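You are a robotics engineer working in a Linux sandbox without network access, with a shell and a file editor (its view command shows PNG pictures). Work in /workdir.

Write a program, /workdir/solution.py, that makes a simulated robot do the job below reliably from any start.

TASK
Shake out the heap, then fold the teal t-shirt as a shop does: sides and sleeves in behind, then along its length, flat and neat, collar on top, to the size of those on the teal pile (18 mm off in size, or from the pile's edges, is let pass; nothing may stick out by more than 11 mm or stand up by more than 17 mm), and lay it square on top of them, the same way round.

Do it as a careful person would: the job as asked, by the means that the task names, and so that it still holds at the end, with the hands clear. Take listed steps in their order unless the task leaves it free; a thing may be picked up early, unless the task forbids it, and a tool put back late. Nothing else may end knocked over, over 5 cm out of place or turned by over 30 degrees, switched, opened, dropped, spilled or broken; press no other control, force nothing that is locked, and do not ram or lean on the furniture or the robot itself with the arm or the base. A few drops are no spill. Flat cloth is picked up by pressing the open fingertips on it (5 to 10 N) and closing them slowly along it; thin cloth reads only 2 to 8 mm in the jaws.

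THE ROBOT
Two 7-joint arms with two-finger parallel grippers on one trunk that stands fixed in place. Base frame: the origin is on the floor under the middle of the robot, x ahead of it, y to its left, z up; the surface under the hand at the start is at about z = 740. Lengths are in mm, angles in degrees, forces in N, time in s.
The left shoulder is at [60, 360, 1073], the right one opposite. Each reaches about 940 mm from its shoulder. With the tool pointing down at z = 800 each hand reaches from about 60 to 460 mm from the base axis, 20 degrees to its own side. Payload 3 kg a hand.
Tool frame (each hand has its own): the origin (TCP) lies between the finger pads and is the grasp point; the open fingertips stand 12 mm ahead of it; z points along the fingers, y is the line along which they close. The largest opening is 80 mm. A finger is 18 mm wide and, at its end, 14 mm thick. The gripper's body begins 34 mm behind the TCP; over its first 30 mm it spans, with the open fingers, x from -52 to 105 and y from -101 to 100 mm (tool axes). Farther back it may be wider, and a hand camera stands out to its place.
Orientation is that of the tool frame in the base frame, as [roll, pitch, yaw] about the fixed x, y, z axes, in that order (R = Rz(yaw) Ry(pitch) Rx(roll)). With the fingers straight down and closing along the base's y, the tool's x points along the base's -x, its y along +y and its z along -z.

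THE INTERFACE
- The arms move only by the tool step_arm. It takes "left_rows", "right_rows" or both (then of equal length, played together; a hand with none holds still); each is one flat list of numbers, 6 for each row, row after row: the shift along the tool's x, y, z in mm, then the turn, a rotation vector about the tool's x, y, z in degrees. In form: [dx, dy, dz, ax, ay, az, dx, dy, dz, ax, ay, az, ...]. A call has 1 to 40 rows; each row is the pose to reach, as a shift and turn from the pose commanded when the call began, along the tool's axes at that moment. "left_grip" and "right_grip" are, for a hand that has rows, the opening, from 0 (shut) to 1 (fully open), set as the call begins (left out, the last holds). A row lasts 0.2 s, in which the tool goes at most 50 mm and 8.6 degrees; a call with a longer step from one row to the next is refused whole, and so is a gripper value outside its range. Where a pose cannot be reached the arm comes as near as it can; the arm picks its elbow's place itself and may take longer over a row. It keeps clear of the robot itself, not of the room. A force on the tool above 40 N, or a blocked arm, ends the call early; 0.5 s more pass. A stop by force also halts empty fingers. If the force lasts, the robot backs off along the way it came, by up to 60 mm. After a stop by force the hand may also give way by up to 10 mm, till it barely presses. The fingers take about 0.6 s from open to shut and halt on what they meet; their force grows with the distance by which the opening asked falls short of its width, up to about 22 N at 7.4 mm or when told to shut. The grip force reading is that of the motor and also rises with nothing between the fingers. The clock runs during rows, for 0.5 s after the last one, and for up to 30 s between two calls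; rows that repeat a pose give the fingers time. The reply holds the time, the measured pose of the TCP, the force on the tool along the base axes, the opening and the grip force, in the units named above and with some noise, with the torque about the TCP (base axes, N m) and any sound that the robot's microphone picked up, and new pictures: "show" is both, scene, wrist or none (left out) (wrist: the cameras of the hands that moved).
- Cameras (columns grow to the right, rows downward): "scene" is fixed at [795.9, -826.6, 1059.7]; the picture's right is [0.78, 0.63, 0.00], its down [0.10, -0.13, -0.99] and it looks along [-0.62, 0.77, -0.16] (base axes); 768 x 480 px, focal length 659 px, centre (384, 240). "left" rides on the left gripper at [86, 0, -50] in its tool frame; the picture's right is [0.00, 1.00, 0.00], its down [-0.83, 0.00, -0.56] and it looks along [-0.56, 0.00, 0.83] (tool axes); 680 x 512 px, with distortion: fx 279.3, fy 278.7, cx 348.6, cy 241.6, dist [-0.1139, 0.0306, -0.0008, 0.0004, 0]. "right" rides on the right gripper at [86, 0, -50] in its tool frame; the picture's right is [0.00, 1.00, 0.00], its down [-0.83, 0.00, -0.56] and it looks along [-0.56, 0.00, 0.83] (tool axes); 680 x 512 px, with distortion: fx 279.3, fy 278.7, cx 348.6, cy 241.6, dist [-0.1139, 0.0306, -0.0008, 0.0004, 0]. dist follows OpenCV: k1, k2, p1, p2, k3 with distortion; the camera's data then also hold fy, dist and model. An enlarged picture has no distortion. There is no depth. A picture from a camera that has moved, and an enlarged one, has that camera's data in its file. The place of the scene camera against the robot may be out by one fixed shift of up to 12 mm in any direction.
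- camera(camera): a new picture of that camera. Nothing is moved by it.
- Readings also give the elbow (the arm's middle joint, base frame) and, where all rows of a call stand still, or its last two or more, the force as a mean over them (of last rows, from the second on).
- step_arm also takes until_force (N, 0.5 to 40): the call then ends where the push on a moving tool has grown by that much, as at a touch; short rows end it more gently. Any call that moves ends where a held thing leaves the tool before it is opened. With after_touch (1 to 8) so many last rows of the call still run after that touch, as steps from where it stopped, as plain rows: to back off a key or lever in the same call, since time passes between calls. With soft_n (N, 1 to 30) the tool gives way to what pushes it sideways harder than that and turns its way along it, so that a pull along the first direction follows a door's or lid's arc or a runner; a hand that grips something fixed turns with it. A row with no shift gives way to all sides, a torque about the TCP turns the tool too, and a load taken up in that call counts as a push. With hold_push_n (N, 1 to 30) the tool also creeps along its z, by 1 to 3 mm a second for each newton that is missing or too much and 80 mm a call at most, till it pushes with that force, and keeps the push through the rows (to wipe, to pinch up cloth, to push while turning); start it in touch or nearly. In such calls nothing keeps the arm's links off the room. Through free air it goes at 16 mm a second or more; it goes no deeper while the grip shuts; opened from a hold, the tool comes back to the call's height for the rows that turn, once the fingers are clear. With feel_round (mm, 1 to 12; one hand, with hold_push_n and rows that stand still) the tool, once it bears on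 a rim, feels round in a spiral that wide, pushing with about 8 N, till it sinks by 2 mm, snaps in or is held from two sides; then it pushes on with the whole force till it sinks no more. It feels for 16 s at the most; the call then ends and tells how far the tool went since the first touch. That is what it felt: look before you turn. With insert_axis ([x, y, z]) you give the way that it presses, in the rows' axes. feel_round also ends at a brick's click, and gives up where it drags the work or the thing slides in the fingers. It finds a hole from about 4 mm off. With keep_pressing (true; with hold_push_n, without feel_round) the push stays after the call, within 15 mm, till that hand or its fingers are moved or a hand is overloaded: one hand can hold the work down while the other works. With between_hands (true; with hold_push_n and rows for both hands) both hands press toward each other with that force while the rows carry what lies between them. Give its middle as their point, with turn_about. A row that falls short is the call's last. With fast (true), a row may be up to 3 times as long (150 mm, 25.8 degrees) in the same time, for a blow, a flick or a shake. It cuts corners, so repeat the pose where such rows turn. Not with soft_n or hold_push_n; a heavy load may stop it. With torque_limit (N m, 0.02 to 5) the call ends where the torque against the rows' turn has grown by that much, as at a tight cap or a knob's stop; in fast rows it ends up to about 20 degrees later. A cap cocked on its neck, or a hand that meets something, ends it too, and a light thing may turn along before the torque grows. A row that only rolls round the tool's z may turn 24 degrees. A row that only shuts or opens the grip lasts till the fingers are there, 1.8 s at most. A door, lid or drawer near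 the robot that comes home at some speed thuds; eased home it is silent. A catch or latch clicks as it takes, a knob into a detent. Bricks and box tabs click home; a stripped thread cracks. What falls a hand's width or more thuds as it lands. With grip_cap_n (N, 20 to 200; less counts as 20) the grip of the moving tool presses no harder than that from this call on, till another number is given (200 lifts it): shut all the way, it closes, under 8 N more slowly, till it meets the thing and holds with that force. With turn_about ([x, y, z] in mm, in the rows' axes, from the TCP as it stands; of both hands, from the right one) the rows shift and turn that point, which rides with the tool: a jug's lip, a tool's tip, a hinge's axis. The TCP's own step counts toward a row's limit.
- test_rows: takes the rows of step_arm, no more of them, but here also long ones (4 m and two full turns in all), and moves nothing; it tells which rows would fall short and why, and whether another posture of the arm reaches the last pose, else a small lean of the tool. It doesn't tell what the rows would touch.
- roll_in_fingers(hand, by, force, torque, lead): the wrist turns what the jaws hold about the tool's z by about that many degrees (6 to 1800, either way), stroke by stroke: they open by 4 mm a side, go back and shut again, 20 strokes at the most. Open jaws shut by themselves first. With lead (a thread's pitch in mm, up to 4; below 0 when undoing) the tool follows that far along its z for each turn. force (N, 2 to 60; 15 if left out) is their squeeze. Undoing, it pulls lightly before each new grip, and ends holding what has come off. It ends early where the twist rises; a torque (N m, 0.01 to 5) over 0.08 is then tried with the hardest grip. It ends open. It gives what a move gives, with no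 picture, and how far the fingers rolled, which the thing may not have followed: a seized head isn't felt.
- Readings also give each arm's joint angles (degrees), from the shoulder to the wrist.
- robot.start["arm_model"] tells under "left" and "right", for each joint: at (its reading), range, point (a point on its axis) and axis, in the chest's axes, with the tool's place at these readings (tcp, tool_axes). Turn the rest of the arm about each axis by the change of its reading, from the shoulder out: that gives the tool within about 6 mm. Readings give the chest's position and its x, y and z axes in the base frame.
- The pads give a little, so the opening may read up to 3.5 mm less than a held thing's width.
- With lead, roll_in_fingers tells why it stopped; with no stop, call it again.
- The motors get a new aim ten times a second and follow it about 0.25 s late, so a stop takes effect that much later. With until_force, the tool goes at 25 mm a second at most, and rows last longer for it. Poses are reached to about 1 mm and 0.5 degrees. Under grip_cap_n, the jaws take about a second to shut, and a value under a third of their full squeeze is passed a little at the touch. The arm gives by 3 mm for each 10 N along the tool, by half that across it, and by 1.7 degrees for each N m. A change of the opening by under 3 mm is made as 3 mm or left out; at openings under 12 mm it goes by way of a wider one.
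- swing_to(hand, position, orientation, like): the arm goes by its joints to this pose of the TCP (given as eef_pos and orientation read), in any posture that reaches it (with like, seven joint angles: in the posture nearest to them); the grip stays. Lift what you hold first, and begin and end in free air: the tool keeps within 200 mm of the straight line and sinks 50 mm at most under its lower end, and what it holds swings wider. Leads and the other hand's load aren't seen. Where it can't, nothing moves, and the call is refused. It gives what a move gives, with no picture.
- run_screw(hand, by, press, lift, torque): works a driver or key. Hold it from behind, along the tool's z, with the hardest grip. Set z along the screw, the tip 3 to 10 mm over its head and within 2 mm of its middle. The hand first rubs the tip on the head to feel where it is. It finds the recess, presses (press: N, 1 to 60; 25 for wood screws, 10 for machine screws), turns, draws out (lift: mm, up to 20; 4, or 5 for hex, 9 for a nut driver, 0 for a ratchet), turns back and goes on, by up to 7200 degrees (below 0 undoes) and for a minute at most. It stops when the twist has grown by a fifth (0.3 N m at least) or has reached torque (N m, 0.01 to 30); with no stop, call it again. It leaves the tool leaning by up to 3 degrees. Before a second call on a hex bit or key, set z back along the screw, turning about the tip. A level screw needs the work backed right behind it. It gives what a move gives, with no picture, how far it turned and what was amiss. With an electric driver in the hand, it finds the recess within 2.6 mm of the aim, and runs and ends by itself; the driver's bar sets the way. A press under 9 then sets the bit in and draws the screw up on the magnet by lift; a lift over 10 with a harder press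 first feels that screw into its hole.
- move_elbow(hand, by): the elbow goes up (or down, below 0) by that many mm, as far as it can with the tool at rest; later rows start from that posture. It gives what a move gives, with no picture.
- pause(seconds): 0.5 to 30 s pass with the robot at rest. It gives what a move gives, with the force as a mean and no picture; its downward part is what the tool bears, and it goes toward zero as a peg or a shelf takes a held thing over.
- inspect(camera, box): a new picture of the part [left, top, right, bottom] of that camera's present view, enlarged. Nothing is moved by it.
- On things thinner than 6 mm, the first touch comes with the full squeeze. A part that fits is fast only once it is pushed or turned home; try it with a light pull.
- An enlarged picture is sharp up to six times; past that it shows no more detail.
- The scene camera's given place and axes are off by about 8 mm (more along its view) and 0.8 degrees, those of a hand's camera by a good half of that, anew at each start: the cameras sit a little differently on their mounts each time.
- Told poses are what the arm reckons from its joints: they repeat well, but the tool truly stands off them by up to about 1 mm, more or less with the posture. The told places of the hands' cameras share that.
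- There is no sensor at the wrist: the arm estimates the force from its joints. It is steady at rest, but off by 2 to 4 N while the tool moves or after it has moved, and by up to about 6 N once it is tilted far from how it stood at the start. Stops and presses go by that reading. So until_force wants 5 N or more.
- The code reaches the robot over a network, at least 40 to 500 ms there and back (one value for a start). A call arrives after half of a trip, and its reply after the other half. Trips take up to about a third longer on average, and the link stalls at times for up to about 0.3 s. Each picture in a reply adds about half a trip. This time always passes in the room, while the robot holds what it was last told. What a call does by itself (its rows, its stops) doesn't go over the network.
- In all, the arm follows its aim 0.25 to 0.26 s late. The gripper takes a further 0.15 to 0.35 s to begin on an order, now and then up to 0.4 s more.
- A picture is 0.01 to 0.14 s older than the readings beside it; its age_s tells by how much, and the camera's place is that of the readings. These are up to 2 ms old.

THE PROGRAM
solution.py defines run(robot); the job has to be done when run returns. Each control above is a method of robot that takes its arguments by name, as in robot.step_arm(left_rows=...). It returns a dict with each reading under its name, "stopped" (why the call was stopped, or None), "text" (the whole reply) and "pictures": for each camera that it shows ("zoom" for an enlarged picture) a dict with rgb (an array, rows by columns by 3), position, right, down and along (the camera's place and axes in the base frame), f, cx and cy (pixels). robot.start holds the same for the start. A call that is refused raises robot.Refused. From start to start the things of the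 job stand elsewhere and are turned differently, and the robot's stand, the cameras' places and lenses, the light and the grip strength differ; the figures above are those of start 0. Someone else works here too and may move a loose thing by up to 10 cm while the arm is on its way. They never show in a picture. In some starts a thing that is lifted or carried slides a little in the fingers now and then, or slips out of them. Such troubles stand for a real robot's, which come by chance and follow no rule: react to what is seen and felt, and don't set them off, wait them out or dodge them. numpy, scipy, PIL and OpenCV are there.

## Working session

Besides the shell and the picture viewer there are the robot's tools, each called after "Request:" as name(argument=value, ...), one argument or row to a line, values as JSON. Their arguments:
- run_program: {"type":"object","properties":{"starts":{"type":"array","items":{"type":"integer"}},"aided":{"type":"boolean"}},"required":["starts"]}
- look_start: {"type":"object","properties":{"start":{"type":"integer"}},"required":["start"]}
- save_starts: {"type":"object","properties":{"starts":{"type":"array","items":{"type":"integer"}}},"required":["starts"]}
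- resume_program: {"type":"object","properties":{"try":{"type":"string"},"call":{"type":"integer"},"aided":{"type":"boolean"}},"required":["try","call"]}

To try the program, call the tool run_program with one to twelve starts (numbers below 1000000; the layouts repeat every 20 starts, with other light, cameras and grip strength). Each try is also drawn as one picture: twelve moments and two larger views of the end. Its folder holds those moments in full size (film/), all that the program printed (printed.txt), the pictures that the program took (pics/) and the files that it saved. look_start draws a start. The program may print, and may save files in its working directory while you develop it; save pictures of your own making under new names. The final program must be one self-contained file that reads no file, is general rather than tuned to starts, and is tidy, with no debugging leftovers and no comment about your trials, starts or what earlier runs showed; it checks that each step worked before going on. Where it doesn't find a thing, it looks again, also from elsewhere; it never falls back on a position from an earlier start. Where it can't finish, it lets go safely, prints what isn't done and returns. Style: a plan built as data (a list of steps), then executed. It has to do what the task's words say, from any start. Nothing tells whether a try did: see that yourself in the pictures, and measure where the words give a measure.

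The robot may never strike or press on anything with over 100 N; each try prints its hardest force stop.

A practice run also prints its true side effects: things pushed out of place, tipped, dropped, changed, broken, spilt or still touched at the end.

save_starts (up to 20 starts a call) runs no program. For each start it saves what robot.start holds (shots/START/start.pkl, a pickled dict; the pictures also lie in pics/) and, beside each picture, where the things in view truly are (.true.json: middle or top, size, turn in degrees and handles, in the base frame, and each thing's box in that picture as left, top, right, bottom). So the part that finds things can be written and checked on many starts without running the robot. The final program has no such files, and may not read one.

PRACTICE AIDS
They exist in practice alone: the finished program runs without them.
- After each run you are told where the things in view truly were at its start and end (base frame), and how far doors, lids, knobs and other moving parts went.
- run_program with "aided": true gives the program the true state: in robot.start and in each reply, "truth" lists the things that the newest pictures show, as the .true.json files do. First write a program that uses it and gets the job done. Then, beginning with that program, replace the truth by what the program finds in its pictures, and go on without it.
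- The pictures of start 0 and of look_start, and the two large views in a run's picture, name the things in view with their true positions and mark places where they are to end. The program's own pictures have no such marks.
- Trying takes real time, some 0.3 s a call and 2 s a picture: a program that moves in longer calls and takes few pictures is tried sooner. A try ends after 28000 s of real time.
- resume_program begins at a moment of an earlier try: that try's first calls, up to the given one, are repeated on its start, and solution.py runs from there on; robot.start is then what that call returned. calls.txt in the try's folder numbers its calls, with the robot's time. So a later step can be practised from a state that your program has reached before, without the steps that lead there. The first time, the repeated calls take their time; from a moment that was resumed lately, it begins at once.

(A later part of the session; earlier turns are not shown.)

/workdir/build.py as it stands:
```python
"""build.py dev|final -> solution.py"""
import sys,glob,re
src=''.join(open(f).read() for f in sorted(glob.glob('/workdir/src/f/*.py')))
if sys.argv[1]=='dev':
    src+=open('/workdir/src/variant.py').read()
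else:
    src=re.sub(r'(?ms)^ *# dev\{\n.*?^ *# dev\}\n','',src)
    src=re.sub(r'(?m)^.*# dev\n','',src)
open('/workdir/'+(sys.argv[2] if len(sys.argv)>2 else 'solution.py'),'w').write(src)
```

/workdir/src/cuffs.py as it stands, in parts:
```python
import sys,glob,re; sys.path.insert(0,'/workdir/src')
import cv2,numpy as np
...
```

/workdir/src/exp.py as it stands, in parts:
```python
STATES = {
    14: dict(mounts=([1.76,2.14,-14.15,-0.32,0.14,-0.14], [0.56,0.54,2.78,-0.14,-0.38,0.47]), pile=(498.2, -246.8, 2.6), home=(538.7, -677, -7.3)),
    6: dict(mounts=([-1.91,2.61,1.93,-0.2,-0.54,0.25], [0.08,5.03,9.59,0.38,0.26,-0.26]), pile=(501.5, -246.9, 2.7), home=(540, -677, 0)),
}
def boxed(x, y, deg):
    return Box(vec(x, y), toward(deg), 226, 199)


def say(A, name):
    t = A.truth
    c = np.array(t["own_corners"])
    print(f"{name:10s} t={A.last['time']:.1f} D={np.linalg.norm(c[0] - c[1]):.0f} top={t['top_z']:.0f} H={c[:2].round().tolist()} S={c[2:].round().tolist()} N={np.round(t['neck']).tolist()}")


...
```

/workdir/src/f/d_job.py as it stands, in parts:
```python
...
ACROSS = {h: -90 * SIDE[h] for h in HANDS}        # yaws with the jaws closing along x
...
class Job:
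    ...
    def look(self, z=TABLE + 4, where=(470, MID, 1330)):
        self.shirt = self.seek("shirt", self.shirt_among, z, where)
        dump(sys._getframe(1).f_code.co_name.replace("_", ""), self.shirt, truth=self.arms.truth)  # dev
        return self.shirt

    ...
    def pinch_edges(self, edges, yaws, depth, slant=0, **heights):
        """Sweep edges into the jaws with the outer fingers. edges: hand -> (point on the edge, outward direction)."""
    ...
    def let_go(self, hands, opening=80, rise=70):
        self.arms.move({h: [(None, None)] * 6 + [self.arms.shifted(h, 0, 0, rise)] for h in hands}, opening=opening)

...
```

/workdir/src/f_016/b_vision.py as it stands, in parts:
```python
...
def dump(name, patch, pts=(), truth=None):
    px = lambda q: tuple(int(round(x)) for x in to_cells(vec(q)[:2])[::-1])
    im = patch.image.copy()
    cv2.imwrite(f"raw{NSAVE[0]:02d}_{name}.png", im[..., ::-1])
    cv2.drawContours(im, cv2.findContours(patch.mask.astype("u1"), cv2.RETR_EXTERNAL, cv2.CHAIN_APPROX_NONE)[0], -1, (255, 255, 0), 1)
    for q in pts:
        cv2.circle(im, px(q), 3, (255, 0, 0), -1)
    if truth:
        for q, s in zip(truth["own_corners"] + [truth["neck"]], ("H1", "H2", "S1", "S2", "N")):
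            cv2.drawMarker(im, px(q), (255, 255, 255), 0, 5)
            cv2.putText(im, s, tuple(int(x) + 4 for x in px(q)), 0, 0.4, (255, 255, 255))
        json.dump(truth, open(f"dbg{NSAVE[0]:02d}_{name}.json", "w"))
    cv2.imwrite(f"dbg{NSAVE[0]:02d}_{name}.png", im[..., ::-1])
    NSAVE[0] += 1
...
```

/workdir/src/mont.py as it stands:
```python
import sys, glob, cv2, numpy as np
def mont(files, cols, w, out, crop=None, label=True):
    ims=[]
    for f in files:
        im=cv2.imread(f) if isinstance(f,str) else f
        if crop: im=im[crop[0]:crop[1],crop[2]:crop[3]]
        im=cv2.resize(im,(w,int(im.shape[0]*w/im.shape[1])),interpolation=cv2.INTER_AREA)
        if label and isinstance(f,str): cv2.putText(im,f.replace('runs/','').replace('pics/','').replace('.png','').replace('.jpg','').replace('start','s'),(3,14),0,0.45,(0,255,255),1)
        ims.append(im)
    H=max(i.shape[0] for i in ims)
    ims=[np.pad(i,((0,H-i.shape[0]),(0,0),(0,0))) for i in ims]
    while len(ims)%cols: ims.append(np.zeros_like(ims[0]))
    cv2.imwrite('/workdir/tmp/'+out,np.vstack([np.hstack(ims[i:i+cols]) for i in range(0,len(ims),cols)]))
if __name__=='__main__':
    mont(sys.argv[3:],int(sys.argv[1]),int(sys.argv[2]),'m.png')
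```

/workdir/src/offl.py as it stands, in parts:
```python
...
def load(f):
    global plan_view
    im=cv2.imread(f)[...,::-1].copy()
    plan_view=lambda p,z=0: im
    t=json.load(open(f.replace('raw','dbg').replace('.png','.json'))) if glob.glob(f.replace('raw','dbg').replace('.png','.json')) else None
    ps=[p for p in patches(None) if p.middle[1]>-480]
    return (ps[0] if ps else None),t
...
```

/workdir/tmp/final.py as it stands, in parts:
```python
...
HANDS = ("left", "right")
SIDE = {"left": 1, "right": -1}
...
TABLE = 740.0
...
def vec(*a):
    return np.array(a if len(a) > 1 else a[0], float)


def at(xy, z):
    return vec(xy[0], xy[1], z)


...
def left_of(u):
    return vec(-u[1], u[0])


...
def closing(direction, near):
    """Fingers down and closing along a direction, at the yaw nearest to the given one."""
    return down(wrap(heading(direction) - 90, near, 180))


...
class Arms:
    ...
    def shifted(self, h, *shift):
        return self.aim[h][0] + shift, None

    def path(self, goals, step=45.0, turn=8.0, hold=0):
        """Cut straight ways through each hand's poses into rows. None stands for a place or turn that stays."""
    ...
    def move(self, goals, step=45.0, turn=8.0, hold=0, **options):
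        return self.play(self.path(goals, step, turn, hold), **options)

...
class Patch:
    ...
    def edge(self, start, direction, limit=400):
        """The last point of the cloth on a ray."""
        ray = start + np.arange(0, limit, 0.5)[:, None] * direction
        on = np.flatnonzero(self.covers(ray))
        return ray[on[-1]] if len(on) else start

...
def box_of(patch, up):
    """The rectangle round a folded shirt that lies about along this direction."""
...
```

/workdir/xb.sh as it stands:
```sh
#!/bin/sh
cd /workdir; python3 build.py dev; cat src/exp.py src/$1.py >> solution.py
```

View /workdir/tmp/m.png

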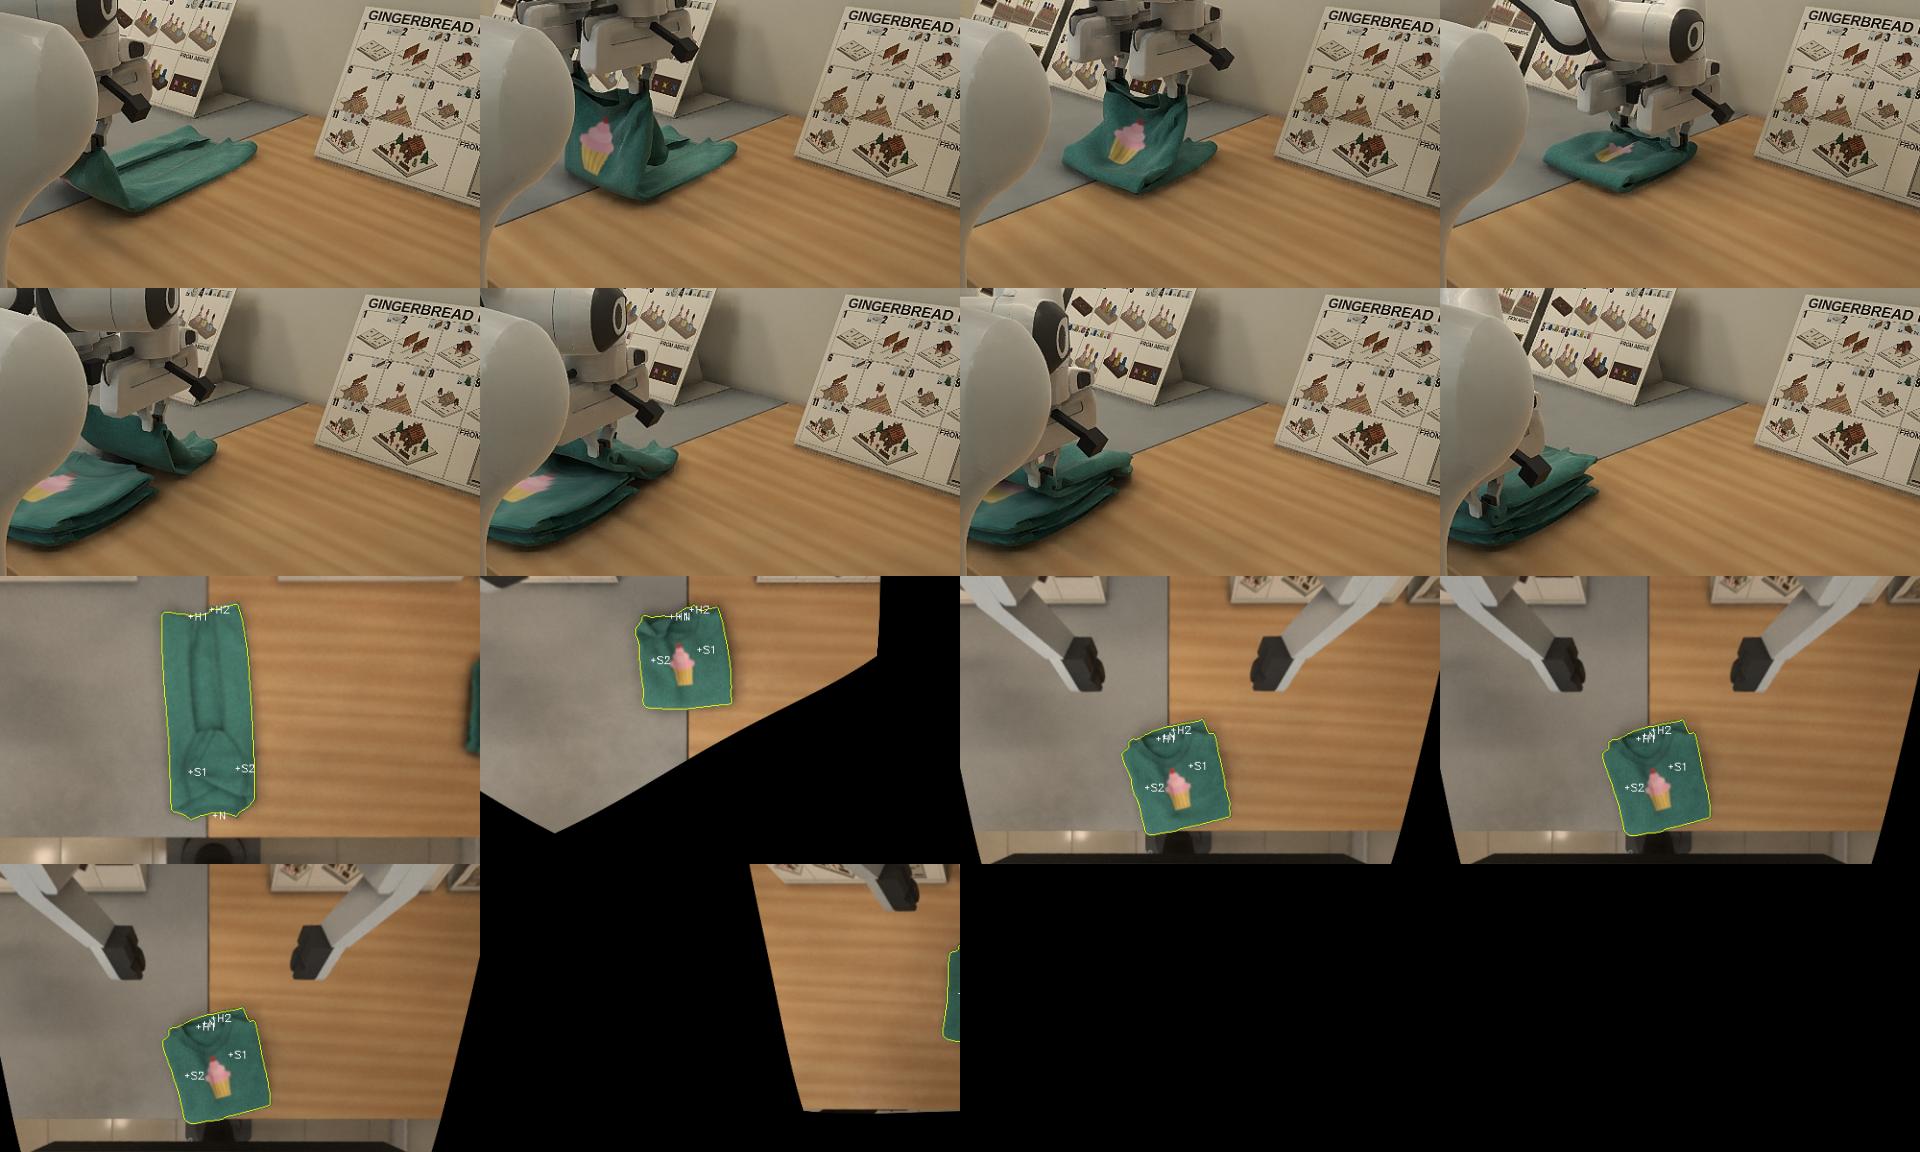

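```bash
cd /workdir; cat > src/zoom.py <<'E'
"""zoom.py cols files... : crop dbg plan views round the shirt"""
import sys,json,cv2,numpy as np; sys.path.insert(0,'/workdir/src')
from mont import mont
ims=[]
for f in sys.argv[2:]:
    t=json.load(open(f.replace('.png','.json'))); c=np.array(t['centre'][:2])
    im=cv2.imread(f.replace('dbg','raw')); k=np.arange(160,-160,-0.8)
    gx,gy=np.meshgrid(c[0]+k,c[1]+k,indexing='ij')
    o=cv2.remap(im,((700-gy)/2).astype('f4'),((950-gx)/2).astype('f4'),cv2.INTER_CUBIC)
    o=np.clip(o.astype('f4')*1.5,0,255).astype('u1')
    for q,s in zip(t['own_corners']+[t['neck']],('H1','H2','S1','S2','N')):
        p=(int((c[1]+160-q[1])/0.8),int((c[0]+160-q[0])/0.8)); cv2.drawMarker(o,p,(255,255,255),0,6); cv2.putText(o,s,(p[0]+3,p[1]-3),0,0.4,(255,255,255))
    cv2.putText(o,f.replace('runs/','').replace('start','s')[:-4]+f" z{t['top_z']:.0f}",(3,14),0,0.45,(0,255,255),1)
    ims.append(o)
mont(ims,int(sys.argv[1]),400,'m.png')
E
python3 src/zoom.py 4 runs/018_start14/dbg0[1235]*.png; cat > src/x3.py <<'E'


def fold_q(self, depth=33, high=85):
    A = self.arms
    strip = self.look(TABLE + 7)
    say(A, "strip")
    middle, up, length, width = box_of(strip, vec(-1, 0))
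    line = middle - 4 * up
    edges = {h: (strip.edge(middle - s * 78 * left_of(up), up), up) for h, s in SIDE.items()}
    self.pinch_edges(edges, ACROSS, depth)
    ways, inward = {}, -up
    for h in HANDS:
        p = A.aim[h][0]
        far = 2 * ((line - p[:2]) @ inward + 1)
        ways[h] = [(at(p[:2] + k * far * inward, TABLE + z), closing(inward, ACROSS[h])) for k, z in ((0.02, 45), (0.1, high), (0.35, high), (0.5, high), (0.65, high), (0.85, high), (0.96, 50), (1, 34))]
    for a in range(0, 8, 2):
        A.move({h: ways[h][a:a + 2] for h in HANDS}, step=30, show="scene"); say(A, "arc")
    self.let_go(HANDS, 50)
    box = self.box = box_of(self.look(TABLE + 14, (line[0] + 60, line[1], 1180)), inward)
    say(A, "packet")
    print(box)


def run(robot):
    job, s = Job(robot), STATES[14]
    job.mounts = dict(zip(HANDS, map(vec, s["mounts"])))
    job.pile = boxed(*s["home"])
    fold_q(job)
E
./xb.sh x3
```

```text
(no output)
```

View /workdir/tmp/m.png

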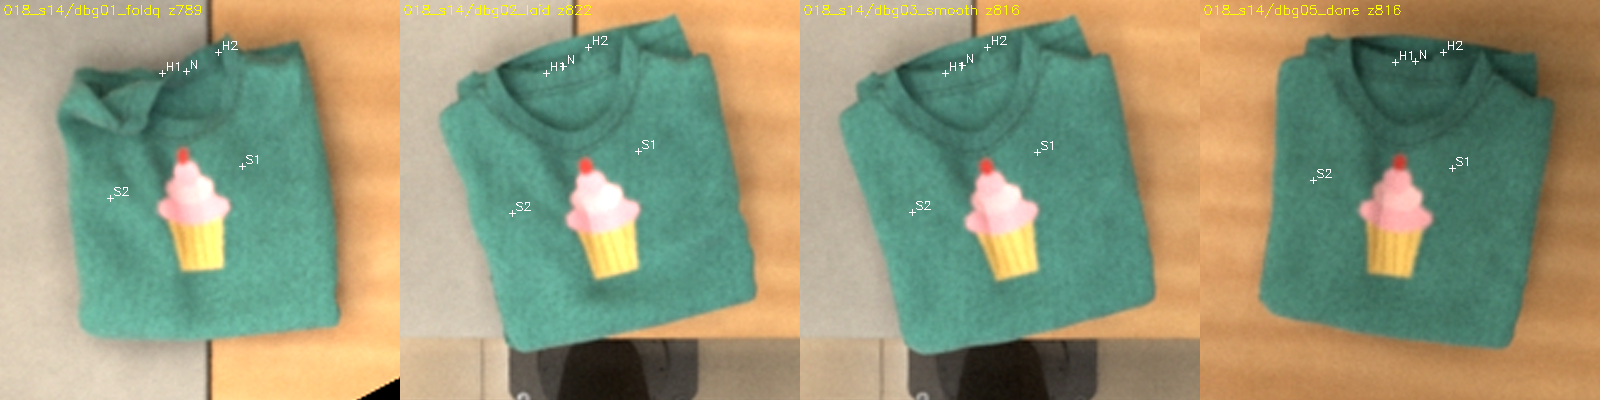

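Request:
resume_program(
  try="runs/016_start14",
  call=122,
  aided=true,
)

```text
start 14: the program ran to its end; ended at 376 s after 13 calls; force stops 0; side effects: none; picture: runs/019_start14/film.png
truly, at the start (base frame, mm): teal t-shirt middle [497.0, -275.0, 775.0], its own corners (two of the hem, then the upper outer ends) [[416.0, -270.0, 742.0], [492.0, -252.0, 741.0], [514.0, -373.0, 741.0], [436.0, -202.0, 743.0]], the middle of its top edge [588.0, -328.0, 741.0], 17% lying open; folded teal t-shirt middle [538.0, -676.0, 771.0], turned -97.0 degrees; folded teal t-shirt middle [547.0, -679.0, 750.0], turned -99.0 degrees
truly, at the end (base frame, mm): teal t-shirt middle [654.0, 34.0, 753.0], its own corners (two of the hem, then the upper outer ends) [[774.0, 66.0, 754.0], [786.0, 15.0, 759.0], [644.0, 59.0, 745.0], [696.0, -6.0, 756.0]], the middle of its top edge [753.0, 54.0, 758.0], 27% lying open; icing leaflet middle [937.0, 397.0, 873.0], turned -90.0 degrees
strip      t=351.7 D=50 top=771 H=[[759.0, 63.0, 752.0], [774.0, 16.0, 760.0]] S=[[401.0, 65.0, 761.0], [411.0, -43.0, 754.0]] N=[302.0, 8.0, 742.0]
arc        t=361.7 D=51 top=829 H=[[758.0, 63.0, 752.0], [773.0, 15.0, 760.0]] S=[[413.0, 65.0, 769.0], [413.0, -45.0, 752.0]] N=[353.0, 5.0, 819.0]
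arc        t=363.7 D=51 top=836 H=[[758.0, 63.0, 752.0], [773.0, 15.0, 760.0]] S=[[501.0, 65.0, 750.0], [509.0, -40.0, 768.0]] N=[508.0, 15.0, 824.0]
arc        t=365.5 D=51 top=836 H=[[758.0, 63.0, 752.0], [773.0, 15.0, 760.0]] S=[[619.0, 57.0, 745.0], [648.0, -32.0, 762.0]] N=[643.0, 24.0, 824.0]
arc        t=366.9 D=52 top=796 H=[[775.0, 64.0, 755.0], [787.0, 14.0, 760.0]] S=[[646.0, 58.0, 746.0], [681.0, -29.0, 755.0]] N=[716.0, 30.0, 779.0]
packet     t=376.1 D=53 top=787 H=[[774.0, 66.0, 754.0], [786.0, 15.0, 759.0]] S=[[644.0, 59.0, 745.0], [696.0, -6.0, 756.0]] N=[753.0, 54.0, 758.0]
Box(middle=array([665.26195638,  37.57318283]), up=array([0.99442304, 0.10546476]), length=np.float64(238.8713345031615), width=np.float64(204.33599265349108))
```

```bash
cd /workdir; python3 src/zoom.py 2 runs/019_start14/dbg01*.png; cp tmp/m.png tmp/z.png; python3 - <<'E'
import sys,glob,cv2; sys.path.insert(0,'src')
from mont import mont
d='runs/019_start14/'
fs=sorted(glob.glob(d+'pics/*scene*.png'))
ims=[cv2.imread(f)[200:380,180:480] for f in fs[-4:]]
ims.append(cv2.imread('tmp/z.png')[:360,:600])
ims.append(cv2.imread(sorted(glob.glob(d+'pics/*right*.png'))[-1])[60:330,120:570])
mont(ims,3,600,'m.png')
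E
grep -A3 "pinch:\|let_go" runs/019_start14/log.txt | cut -c1-200
```

```text
#4 pinch:5  t=356.1 wall=12 stop=None
   l p=[317.0, 86.9, 763.9] err=2.4/0.1 F=[0.6, 0.0, -0.2] w=39.6 q=[30, 19, 10, 156, -31, 6, -17]
   r p=[334.5, -68.1, 761.9] err=0.6/0.2 F=[0.4, 0.7, 1.4] w=40.0 q=[48, 20, 0, 153, 1, 7, -48]
#5 pinch:6  t=357.8 wall=24 stop=None
   l p=[317.8, 87.2, 756.8] err=6.3/0.1 F=[-0.4, -2.1, 2.2] w=39.5 q=[32, 20, 7, 156, -32, 5, -16]
   r p=[334.7, -68.0, 758.2] err=3.7/0.2 F=[0.4, -0.4, 2.5] w=40.0 q=[48, 21, 0, 153, 1, 6, -48]
#6 pinch:13  t=360.2 wall=41 stop=None
   l p=[337.8, 88.5, 756.1] err=0.7/0.3 F=[-2.2, -0.1, 6.3] w=2.2 q=[29, 22, 9, 153, -31, 6, -19]
   r p=[354.4, -66.4, 757.7] err=0.7/0.4 F=[-0.7, -0.6, 5.2] w=3.9 q=[45, 22, 0, 150, 1, 7, -50]
#7 fold_q:14  t=361.7 wall=51 stop=None
--
#11 let_go:1  t=370.3 wall=116 stop=None
   l p=[734.6, 113.4, 843.2] err=0.9/0.2 F=[0.8, -0.4, 1.8] w=50.1 q=[-4, 51, 32, 83, -30, 54, -50]
   r p=[737.5, -41.8, 843.5] err=1.4/0.2 F=[0.8, -0.7, -0.5] w=50.3 q=[27, 52, -2, 74, 2, 55, -70]
#12 seek:3  t=374.3 wall=130 stop=None
```

View /workdir/tmp/m.png

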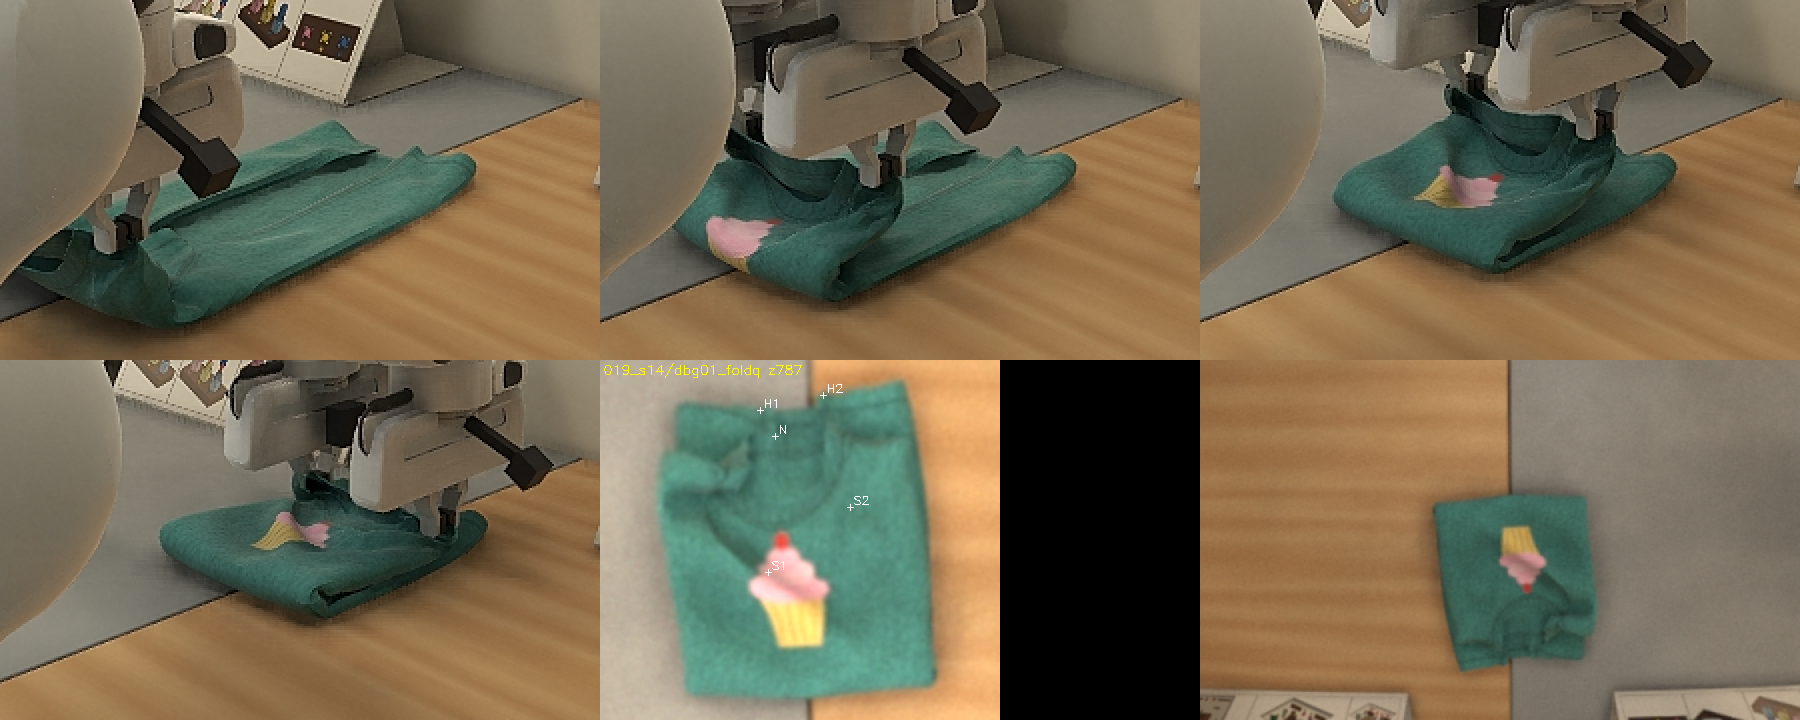

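```bash
cd /workdir; cat > src/x3.py <<'E'


def fold_q(self, depth=22, high=95, apart=86, further=9, wipe=25):
    A = self.arms
    strip = self.look(TABLE + 7)
    say(A, "strip")
    middle, up, length, width = box_of(strip, vec(-1, 0))
    line = middle - further * up
    edges = {h: (strip.edge(middle - s * apart * left_of(up), up), up) for h, s in SIDE.items()}
    self.pinch_edges(edges, ACROSS, depth)
    print([A.width(h) for h in HANDS])
    ways, inward = {}, -up
    for h in HANDS:
        p = A.aim[h][0]
        far = 2 * ((line - p[:2]) @ inward + 1)
        ways[h] = [(at(p[:2] + k * far * inward, TABLE + z), closing(inward, ACROSS[h])) for k, z in ((0.02, 45), (0.1, high), (0.35, high), (0.5, high), (0.65, high), (0.85, high), (0.96, 50), (1, 34))]
    for a in range(0, 8, 4):
        A.move({h: ways[h][a:a + 4] for h in HANDS}, step=30, show="wrist"); say(A, "arc")
    A.move({h: [(None, None)] * 2 + [A.shifted(h, *(k * wipe * inward), 0) for k in (0.3, 0.6, 1, 1.3)] + [A.shifted(h, *(1.5 * wipe * inward), 70)] for h in HANDS}, opening=30)
    box = self.box = box_of(self.look(TABLE + 14, (line[0] + 60, line[1], 1180)), inward)
    say(A, "packet")
    print(box)


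def run(robot):
    job, s = Job(robot), STATES[14]
    job.mounts = dict(zip(HANDS, map(vec, s["mounts"])))
    job.pile = boxed(*s["home"])
    fold_q(job)
E
./xb.sh x3
```

```text
(no output)
```

Request:
resume_program(
  try="runs/016_start14",
  call=122,
  aided=true,
)

```text
start 14: the program ran to its end; ended at 377 s after 11 calls; force stops 0; side effects: none; picture: runs/020_start14/film.png
truly, at the start (base frame, mm): teal t-shirt middle [497.0, -275.0, 775.0], its own corners (two of the hem, then the upper outer ends) [[416.0, -270.0, 742.0], [492.0, -252.0, 741.0], [514.0, -373.0, 741.0], [436.0, -202.0, 743.0]], the middle of its top edge [588.0, -328.0, 741.0], 17% lying open; folded teal t-shirt middle [538.0, -676.0, 771.0], turned -97.0 degrees; folded teal t-shirt middle [547.0, -679.0, 750.0], turned -99.0 degrees
truly, at the end (base frame, mm): teal t-shirt middle [663.0, 33.0, 753.0], its own corners (two of the hem, then the upper outer ends) [[773.0, 64.0, 752.0], [785.0, 17.0, 756.0], [662.0, 68.0, 747.0], [685.0, -22.0, 754.0]], the middle of its top edge [775.0, 48.0, 754.0], 25% lying open; icing leaflet middle [937.0, 397.0, 873.0], turned -90.0 degrees
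strip      t=351.7 D=50 top=771 H=[[759.0, 63.0, 752.0], [774.0, 16.0, 760.0]] S=[[401.0, 65.0, 761.0], [411.0, -43.0, 754.0]] N=[302.0, 8.0, 742.0]
[1.4, 2.9]
arc        t=363.2 D=50 top=845 H=[[755.0, 63.0, 753.0], [771.0, 16.0, 760.0]] S=[[510.0, 68.0, 752.0], [505.0, -38.0, 776.0]] N=[519.0, 31.0, 822.0]
arc        t=366.2 D=52 top=787 H=[[772.0, 65.0, 753.0], [784.0, 15.0, 760.0]] S=[[662.0, 68.0, 748.0], [686.0, -23.0, 754.0]] N=[733.0, 44.0, 769.0]
packet     t=376.3 D=49 top=787 H=[[773.0, 64.0, 752.0], [785.0, 17.0, 756.0]] S=[[662.0, 68.0, 747.0], [685.0, -22.0, 754.0]] N=[775.0, 48.0, 754.0]
Box(middle=array([675.10809212,  34.83200891]), up=array([0.99946567, 0.03268602]), length=np.float64(224.69096459900777), width=np.float64(201.93767061092913))
```

```bash
cd /workdir; python3 src/zoom.py 1 runs/020_start14/dbg01*.png; cp tmp/m.png tmp/z.png; python3 - <<'E'
import sys,glob,cv2; sys.path.insert(0,'src')
from mont import mont
d='runs/020_start14/'
fs=sorted(glob.glob(d+'pics/*.png'))
ims=fs[-5:-1]+['tmp/z.png']
mont(ims,3,600,'m.png')
E
```

```text
(no output)
```

View /workdir/tmp/m.png

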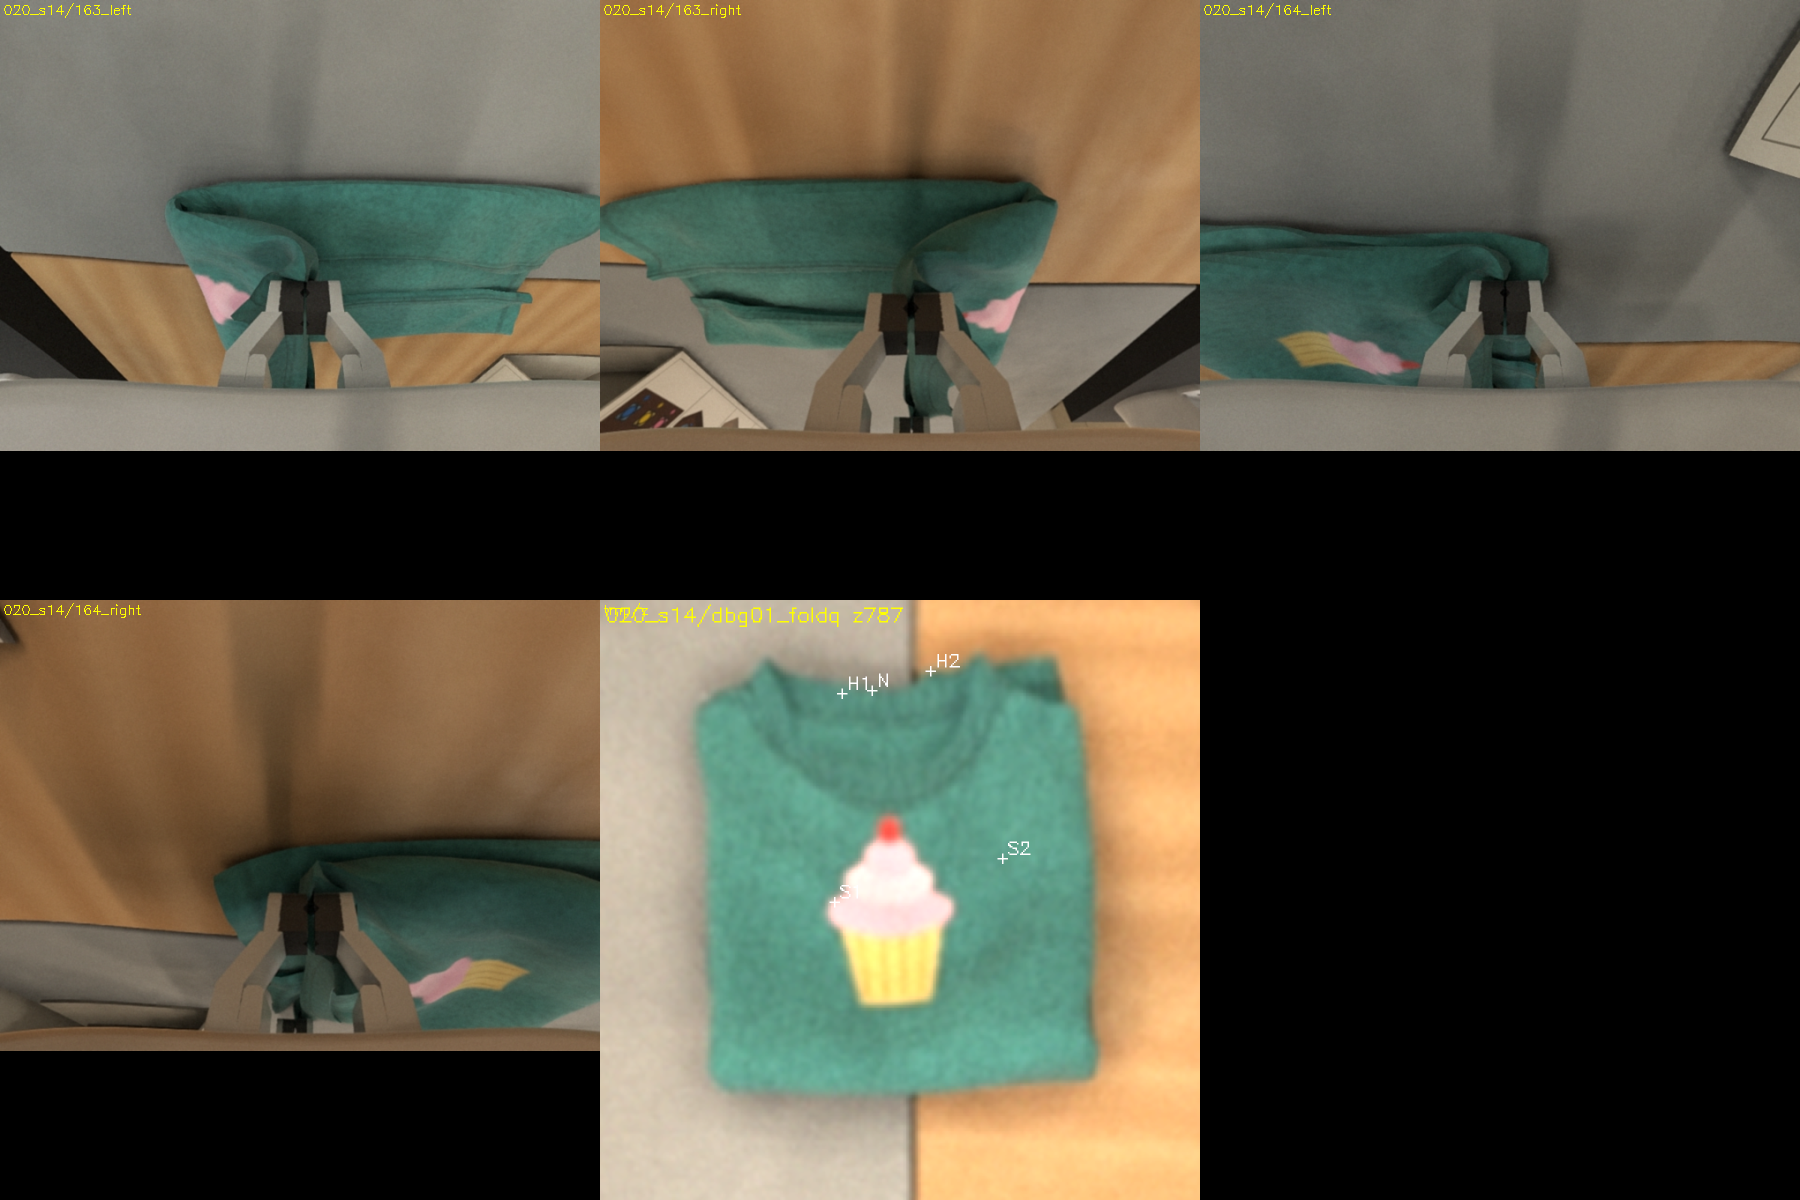

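```bash
cd /workdir; sed -n '/^#19 /,$p' runs/018_start14/log.txt | cut -c1-210 | grep -v "^   l p=\[6[23][0-9].*, 4[78][0-9]" | head -150; grep -h "^HOME" runs/01[456]_start*/log.txt | sort -u | awk '{print $2,$3,$4,$5}' | tr '\n' ';'
```

```text
#19 slide_pile:12  t=392.6 wall=1523 stop=None
   r p=[519.8, -823.1, 835.4] err=1.2/0.1 F=[0.2, 0.5, 1.2] w=79.9 q=[-42, 36, -4, 104, 3, 40, -130]
#20 slide_pile:13  t=396.5 wall=1525 stop=None
   r p=[520.3, -822.8, 756.4] err=0.9/0.2 F=[0.2, -0.7, 2.3] w=79.9 q=[-42, 45, -3, 101, 4, 34, -130]
#21 slide_pile:15  t=412.2 wall=1542 stop=None
   r p=[529.4, -453.6, 755.0] err=1.2/0.2 F=[2.2, -2.3, 3.2] w=79.9 q=[-14, 28, 2, 139, -4, 14, -117]
#22 slide_pile:15  t=424.5 wall=1555 stop=stopped in row 20 (right hand): the force on the tool changed by as much as was asked; the commanded pose now lies on the row's line, as far along as the tool got
   r p=[430.6, -193.5, 756.1] err=84.8/6.0 F=[1.1, 0.3, 1.4] w=79.9 q=[26, 22, -1, 152, 1, 6, -79]
#23 slide_pile:19  t=425.5 wall=1556 stop=None
   r p=[432.0, -204.1, 756.2] err=0.5/0.2 F=[0.6, -0.2, 1.1] w=79.9 q=[24, 22, -1, 152, 1, 6, -80]
#24 slide_pile:15  t=428.2 wall=1558 stop=stopped in row 4 (right hand): the force on the tool changed by as much as was asked; the commanded pose now lies on the row's line, as far along as the tool got
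   r p=[420.0, -164.9, 756.2] err=54.4/3.7 F=[0.7, -0.9, 0.5] w=79.9 q=[29, 22, 0, 151, 2, 7, -74]
#25 slide_pile:19  t=429.1 wall=1558 stop=None
   r p=[420.6, -174.3, 755.2] err=0.8/0.6 F=[0.0, -0.3, 0.2] w=79.9 q=[29, 22, -1, 152, 2, 5, -74]
#26 slide_pile:15  t=432.3 wall=1562 stop=None
   r p=[403.4, -113.2, 755.6] err=0.7/0.4 F=[0.7, -1.7, 1.8] w=79.9 q=[38, 23, -2, 149, 4, 8, -63]
#27 slide_pile:22  t=433.2 wall=1562 stop=None
   r p=[406.6, -137.5, 756.5] err=0.6/0.4 F=[0.4, 0.6, -0.7] w=79.9 q=[35, 22, -1, 151, 3, 7, -66]
#28 seek:3  t=437.7 wall=1565 stop=None
   r p=[441.4, 2.1, 1099.6] err=1.0/0.3 F=[1.4, -1.7, -0.1] w=79.9 q=[36, 7, 2, 103, 15, 90, 35]
   as_pile [390.2   1.6] 12.0 227 200 0.95
PILE [390.2   1.6] 12.0 [([389.0, 3.0, 771.0], 12.0, 0), ([401.0, 5.0, 750.0], 9.0, 0)]
#30 pinch:5  t=442.6 wall=1573 stop=None
   l p=[556.0, 101.3, 770.8] err=1.2/0.3 F=[0.8, 0.2, 1.4] w=32.8 q=[13, 34, 13, 123, -17, 25, -44]
   r p=[565.3, -57.7, 770.5] err=1.0/0.3 F=[0.2, -1.5, 1.2] w=32.6 q=[28, 36, 3, 117, -3, 27, -63]
#31 pinch:6  t=444.4 wall=1581 stop=None
   l p=[556.4, 101.1, 763.8] err=6.7/0.3 F=[0.1, -0.4, 0.6] w=32.8 q=[13, 35, 13, 122, -18, 25, -43]
   r p=[565.9, -57.2, 765.6] err=4.8/0.2 F=[-0.7, 0.0, 1.9] w=32.5 q=[28, 37, 3, 116, -3, 27, -63]
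#32 pinch:13  t=446.1 wall=1592 stop=None
   l p=[572.7, 102.9, 761.3] err=2.5/0.3 F=[0.5, 0.2, 6.1] w=7.7 q=[13, 36, 12, 120, -18, 25, -44]
   r p=[581.3, -55.3, 763.2] err=2.6/0.1 F=[-0.9, 0.1, 4.0] w=6.4 q=[27, 39, 3, 113, -3, 28, -64]
#33 drag_q:10  t=447.9 wall=1605 stop=None
   l p=[496.0, 105.8, 849.6] err=1.7/0.4 F=[1.8, -1.1, 0.2] w=7.4 q=[11, 16, 18, 137, -11, 28, -40]
   r p=[529.0, -50.6, 850.2] err=1.2/0.2 F=[0.8, -0.5, -0.1] w=6.4 q=[27, 22, 6, 125, -4, 33, -66]
#34 drag_q:12  t=449.7 wall=1616 stop=None
   l p=[418.7, 88.7, 835.9] err=1.0/0.4 F=[1.2, -0.6, -0.8] w=7.4 q=[14, 12, 21, 147, -10, 23, -34]
   r p=[450.9, -65.5, 835.4] err=1.1/0.1 F=[1.0, 0.0, 0.0] w=6.4 q=[29, 16, 7, 139, -5, 25, -62]
#35 drag_q:12  t=451.8 wall=1631 stop=None
   l p=[339.0, 71.4, 823.6] err=0.9/0.3 F=[-0.2, -0.4, -0.5] w=7.4 q=[20, 9, 24, 155, -11, 17, -24]
   r p=[372.2, -83.0, 823.0] err=0.1/0.1 F=[0.6, 0.9, 1.3] w=6.4 q=[31, 10, 9, 153, -5, 18, -56]
#36 drag_q:12  t=453.3 wall=1646 stop=None
   l p=[271.4, 57.6, 809.3] err=0.7/0.3 F=[1.9, -0.4, -1.9] w=7.4 q=[27, 8, 24, 160, -15, 12, -12]
   r p=[304.0, -97.1, 809.3] err=0.5/0.1 F=[1.7, 0.5, 1.0] w=6.4 q=[35, 6, 11, 163, -7, 11, -50]
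#37 let_go:1  t=457.3 wall=1668 stop=None
   l p=[272.1, 57.1, 878.6] err=1.1/0.3 F=[0.8, 2.0, 0.9] w=64.0 q=[26, -8, 32, 162, 10, 26, -30]
   r p=[303.7, -97.8, 878.6] err=0.8/0.1 F=[0.4, -0.8, 0.1] w=64.3 q=[34, -9, 14, 164, 5, 25, -58]
#38 drag_q:14  t=459.4 wall=1669 stop=None
   l p=[361.5, 116.6, 919.1] err=0.7/0.2 F=[-0.3, 0.8, -1.0] w=64.0 q=[19, -12, 21, 158, 8, 34, -44]
   r p=[393.3, -157.6, 919.2] err=0.6/0.1 F=[-0.1, -0.8, 1.5] w=64.3 q=[27, -11, 5, 157, 2, 34, -72]
#39 seek:3  t=464.4 wall=1672 stop=None
   r p=[439.0, 1.5, 1100.2] err=1.2/0.2 F=[1.0, -1.4, 0.2] w=79.9 q=[26, 7, 12, 104, 14, 89, 36]
OUTLINE laid [] [([386.0, 2.0, 771.0], 12.0, 0), ([400.0, 5.0, 750.0], 9.0, 0)]
#41 pat_flat:7  t=467.6 wall=1676 stop=None
   r p=[305.9, -75.9, 871.7] err=1.5/0.3 F=[0.9, 0.2, 1.2] w=44.0 q=[30, -5, 20, 161, 5, 24, 34]
#42 pat_flat:8  t=474.7 wall=1700 stop=None
   r p=[321.5, -12.3, 842.3] err=0.7/0.4 F=[-0.2, 0.0, 0.8] w=44.0 q=[34, 8, 18, 150, -7, 22, 46]
#43 pat_flat:8  t=481.8 wall=1724 stop=None
   r p=[356.7, 39.2, 842.4] err=0.5/0.3 F=[0.1, -0.2, 0.6] w=44.0 q=[35, 16, 17, 138, -10, 27, 49]
#44 pat_flat:8  t=488.9 wall=1752 stop=None
   r p=[403.3, 34.1, 841.3] err=0.8/0.3 F=[0.3, -1.8, 0.6] w=44.0 q=[32, 19, 16, 133, -11, 29, 44]
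#45 pat_flat:8  t=495.4 wall=1778 stop=None
   r p=[446.0, -16.6, 842.4] err=1.0/0.2 F=[0.7, -0.5, -0.2] w=44.0 q=[26, 18, 14, 134, -9, 28, 36]
#46 seek:3  t=497.7 wall=1779 stop=None
   r p=[439.7, 1.2, 1100.6] err=0.9/0.1 F=[0.1, -1.0, 0.9] w=79.9 q=[22, 7, 17, 104, 13, 89, 36]
   as_pile [387.6   2.6] 14.3 238 212 0.96
OUTLINE smooth [-4.1, 7.5, 2.6, -1.9] [([386.0, 2.0, 771.0], 12.0, 0), ([400.0, 5.0, 750.0], 9.0, 0)]
#48 seek:3  t=499.4 wall=1781 stop=None
   r p=[439.7, 1.2, 1100.4] err=0.7/0.1 F=[0.2, -0.8, 0.8] w=79.9 q=[22, 7, 17, 104, 13, 89, 36]
OUTLINE smooth [] [([386.0, 2.0, 771.0], 12.0, 0), ([400.0, 5.0, 750.0], 9.0, 0)]
#50 seek:3  t=501.0 wall=1783 stop=None
   r p=[440.4, 2.0, 1099.1] err=1.0/0.1 F=[1.4, -1.4, 1.5] w=79.9 q=[22, 7, 17, 104, 13, 89, 36]
   as_pile [387.8   3. ] 14.5 238 212 0.96
PILE [387.8   3. ] 14.5 [([386.0, 2.0, 771.0], 12.0, 0), ([400.0, 5.0, 750.0], 9.0, 0)]
#52 slide_pile:12  t=505.9 wall=1787 stop=None
   r p=[351.3, 147.0, 835.4] err=0.7/0.4 F=[-0.3, 1.2, 0.3] w=79.9 q=[43, 42, 27, 97, -37, 75, -18]
#53 slide_pile:13  t=509.7 wall=1789 stop=None
   r p=[351.4, 146.6, 756.3] err=1.2/0.4 F=[-0.1, 1.8, -0.1] w=79.9 q=[45, 50, 24, 95, -40, 70, -15]
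#54 slide_pile:15  t=525.6 wall=1908 stop=None
   r p=[461.4, -215.0, 757.8] err=0.5/0.1 F=[0.1, 1.3, 0.5] w=79.9 q=[17, 25, 8, 139, -63, 38, -25]
#55 slide_pile:15  t=540.6 wall=2022 stop=None
   r p=[554.0, -558.9, 757.8] err=0.7/0.1 F=[-0.7, 1.4, 0.9] w=79.9 q=[-9, 33, -9, 125, -58, 30, -46]
#56 slide_pile:22  t=541.5 wall=2026 stop=None
   r p=[557.7, -534.7, 757.6] err=0.4/0.1 F=[0.1, 0.1, 0.5] w=79.9 q=[-7, 33, -8, 126, -57, 31, -44]
#57 seek:3  t=545.8 wall=2029 stop=None
   r p=[589.2, -676.7, 1099.8] err=0.2/0.1 F=[2.0, 0.0, -0.4] w=79.9 q=[-18, 28, -12, 74, -7, 100, -30]
   as_pile [ 548.5 -673. ] -7.0 236 210 0.96
PILE [ 548.5 -673. ] -7.0 [([546.0, -670.0, 771.0], -9.0, 0), ([554.0, -684.0, 750.0], -12.0, 0)]
HOME [ 539. -677.] -7.4
#59 seek:3  t=547.5 wall=2031 stop=None
   r p=[598.6, -672.3, 1099.6] err=0.8/0.2 F=[0.5, -1.7, 0.3] w=79.9 q=[-18, 30, -12, 71, -6, 102, -29]
OUTLINE done [] [([546.0, -670.0, 771.0], -9.0, 0), ([554.0, -684.0, 750.0], -12.0, 0)]
(array([ 454.5789642 , -731.66418573]),;(array([ 456.42202819, -744.97558558]), -0.390953768185808);(array([ 480.43474688, -678.20849989]), -18.84731395805309);(array([ 480.73532261, -622.31975566]), -9.296406448818317);(array([ 493.86722884, -638.2036551 ]),;(array([ 521.57382431, -688.85442762]), -21.196026290564767);(array([ 530.27990167, -652.69391348]), 17.28190793998178);(array([ 547.13820942, -710.26812536]), 20.619207014627488);(array([ 551.30496072, -722.44743862]), 27.585196564303967);(array([ 573.81741783, -725.00872474]), -11.186385243854822);[ 451. -688.] -10.7;[ 455. -732.] -25.8;[ 456. -746.] -0.3;[ 462. -734.] -6.7;[ 476. -705.] -12.6;[ 489. -643.] -0.6;[ 499. -617.] 21.6;[ 524. -677.] 5.9;[ 530. -653.] 17.2;[ 539. -677.] -7.3;[ 559. -667.] 21.9;[ 564. -667.] 4.0;
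```

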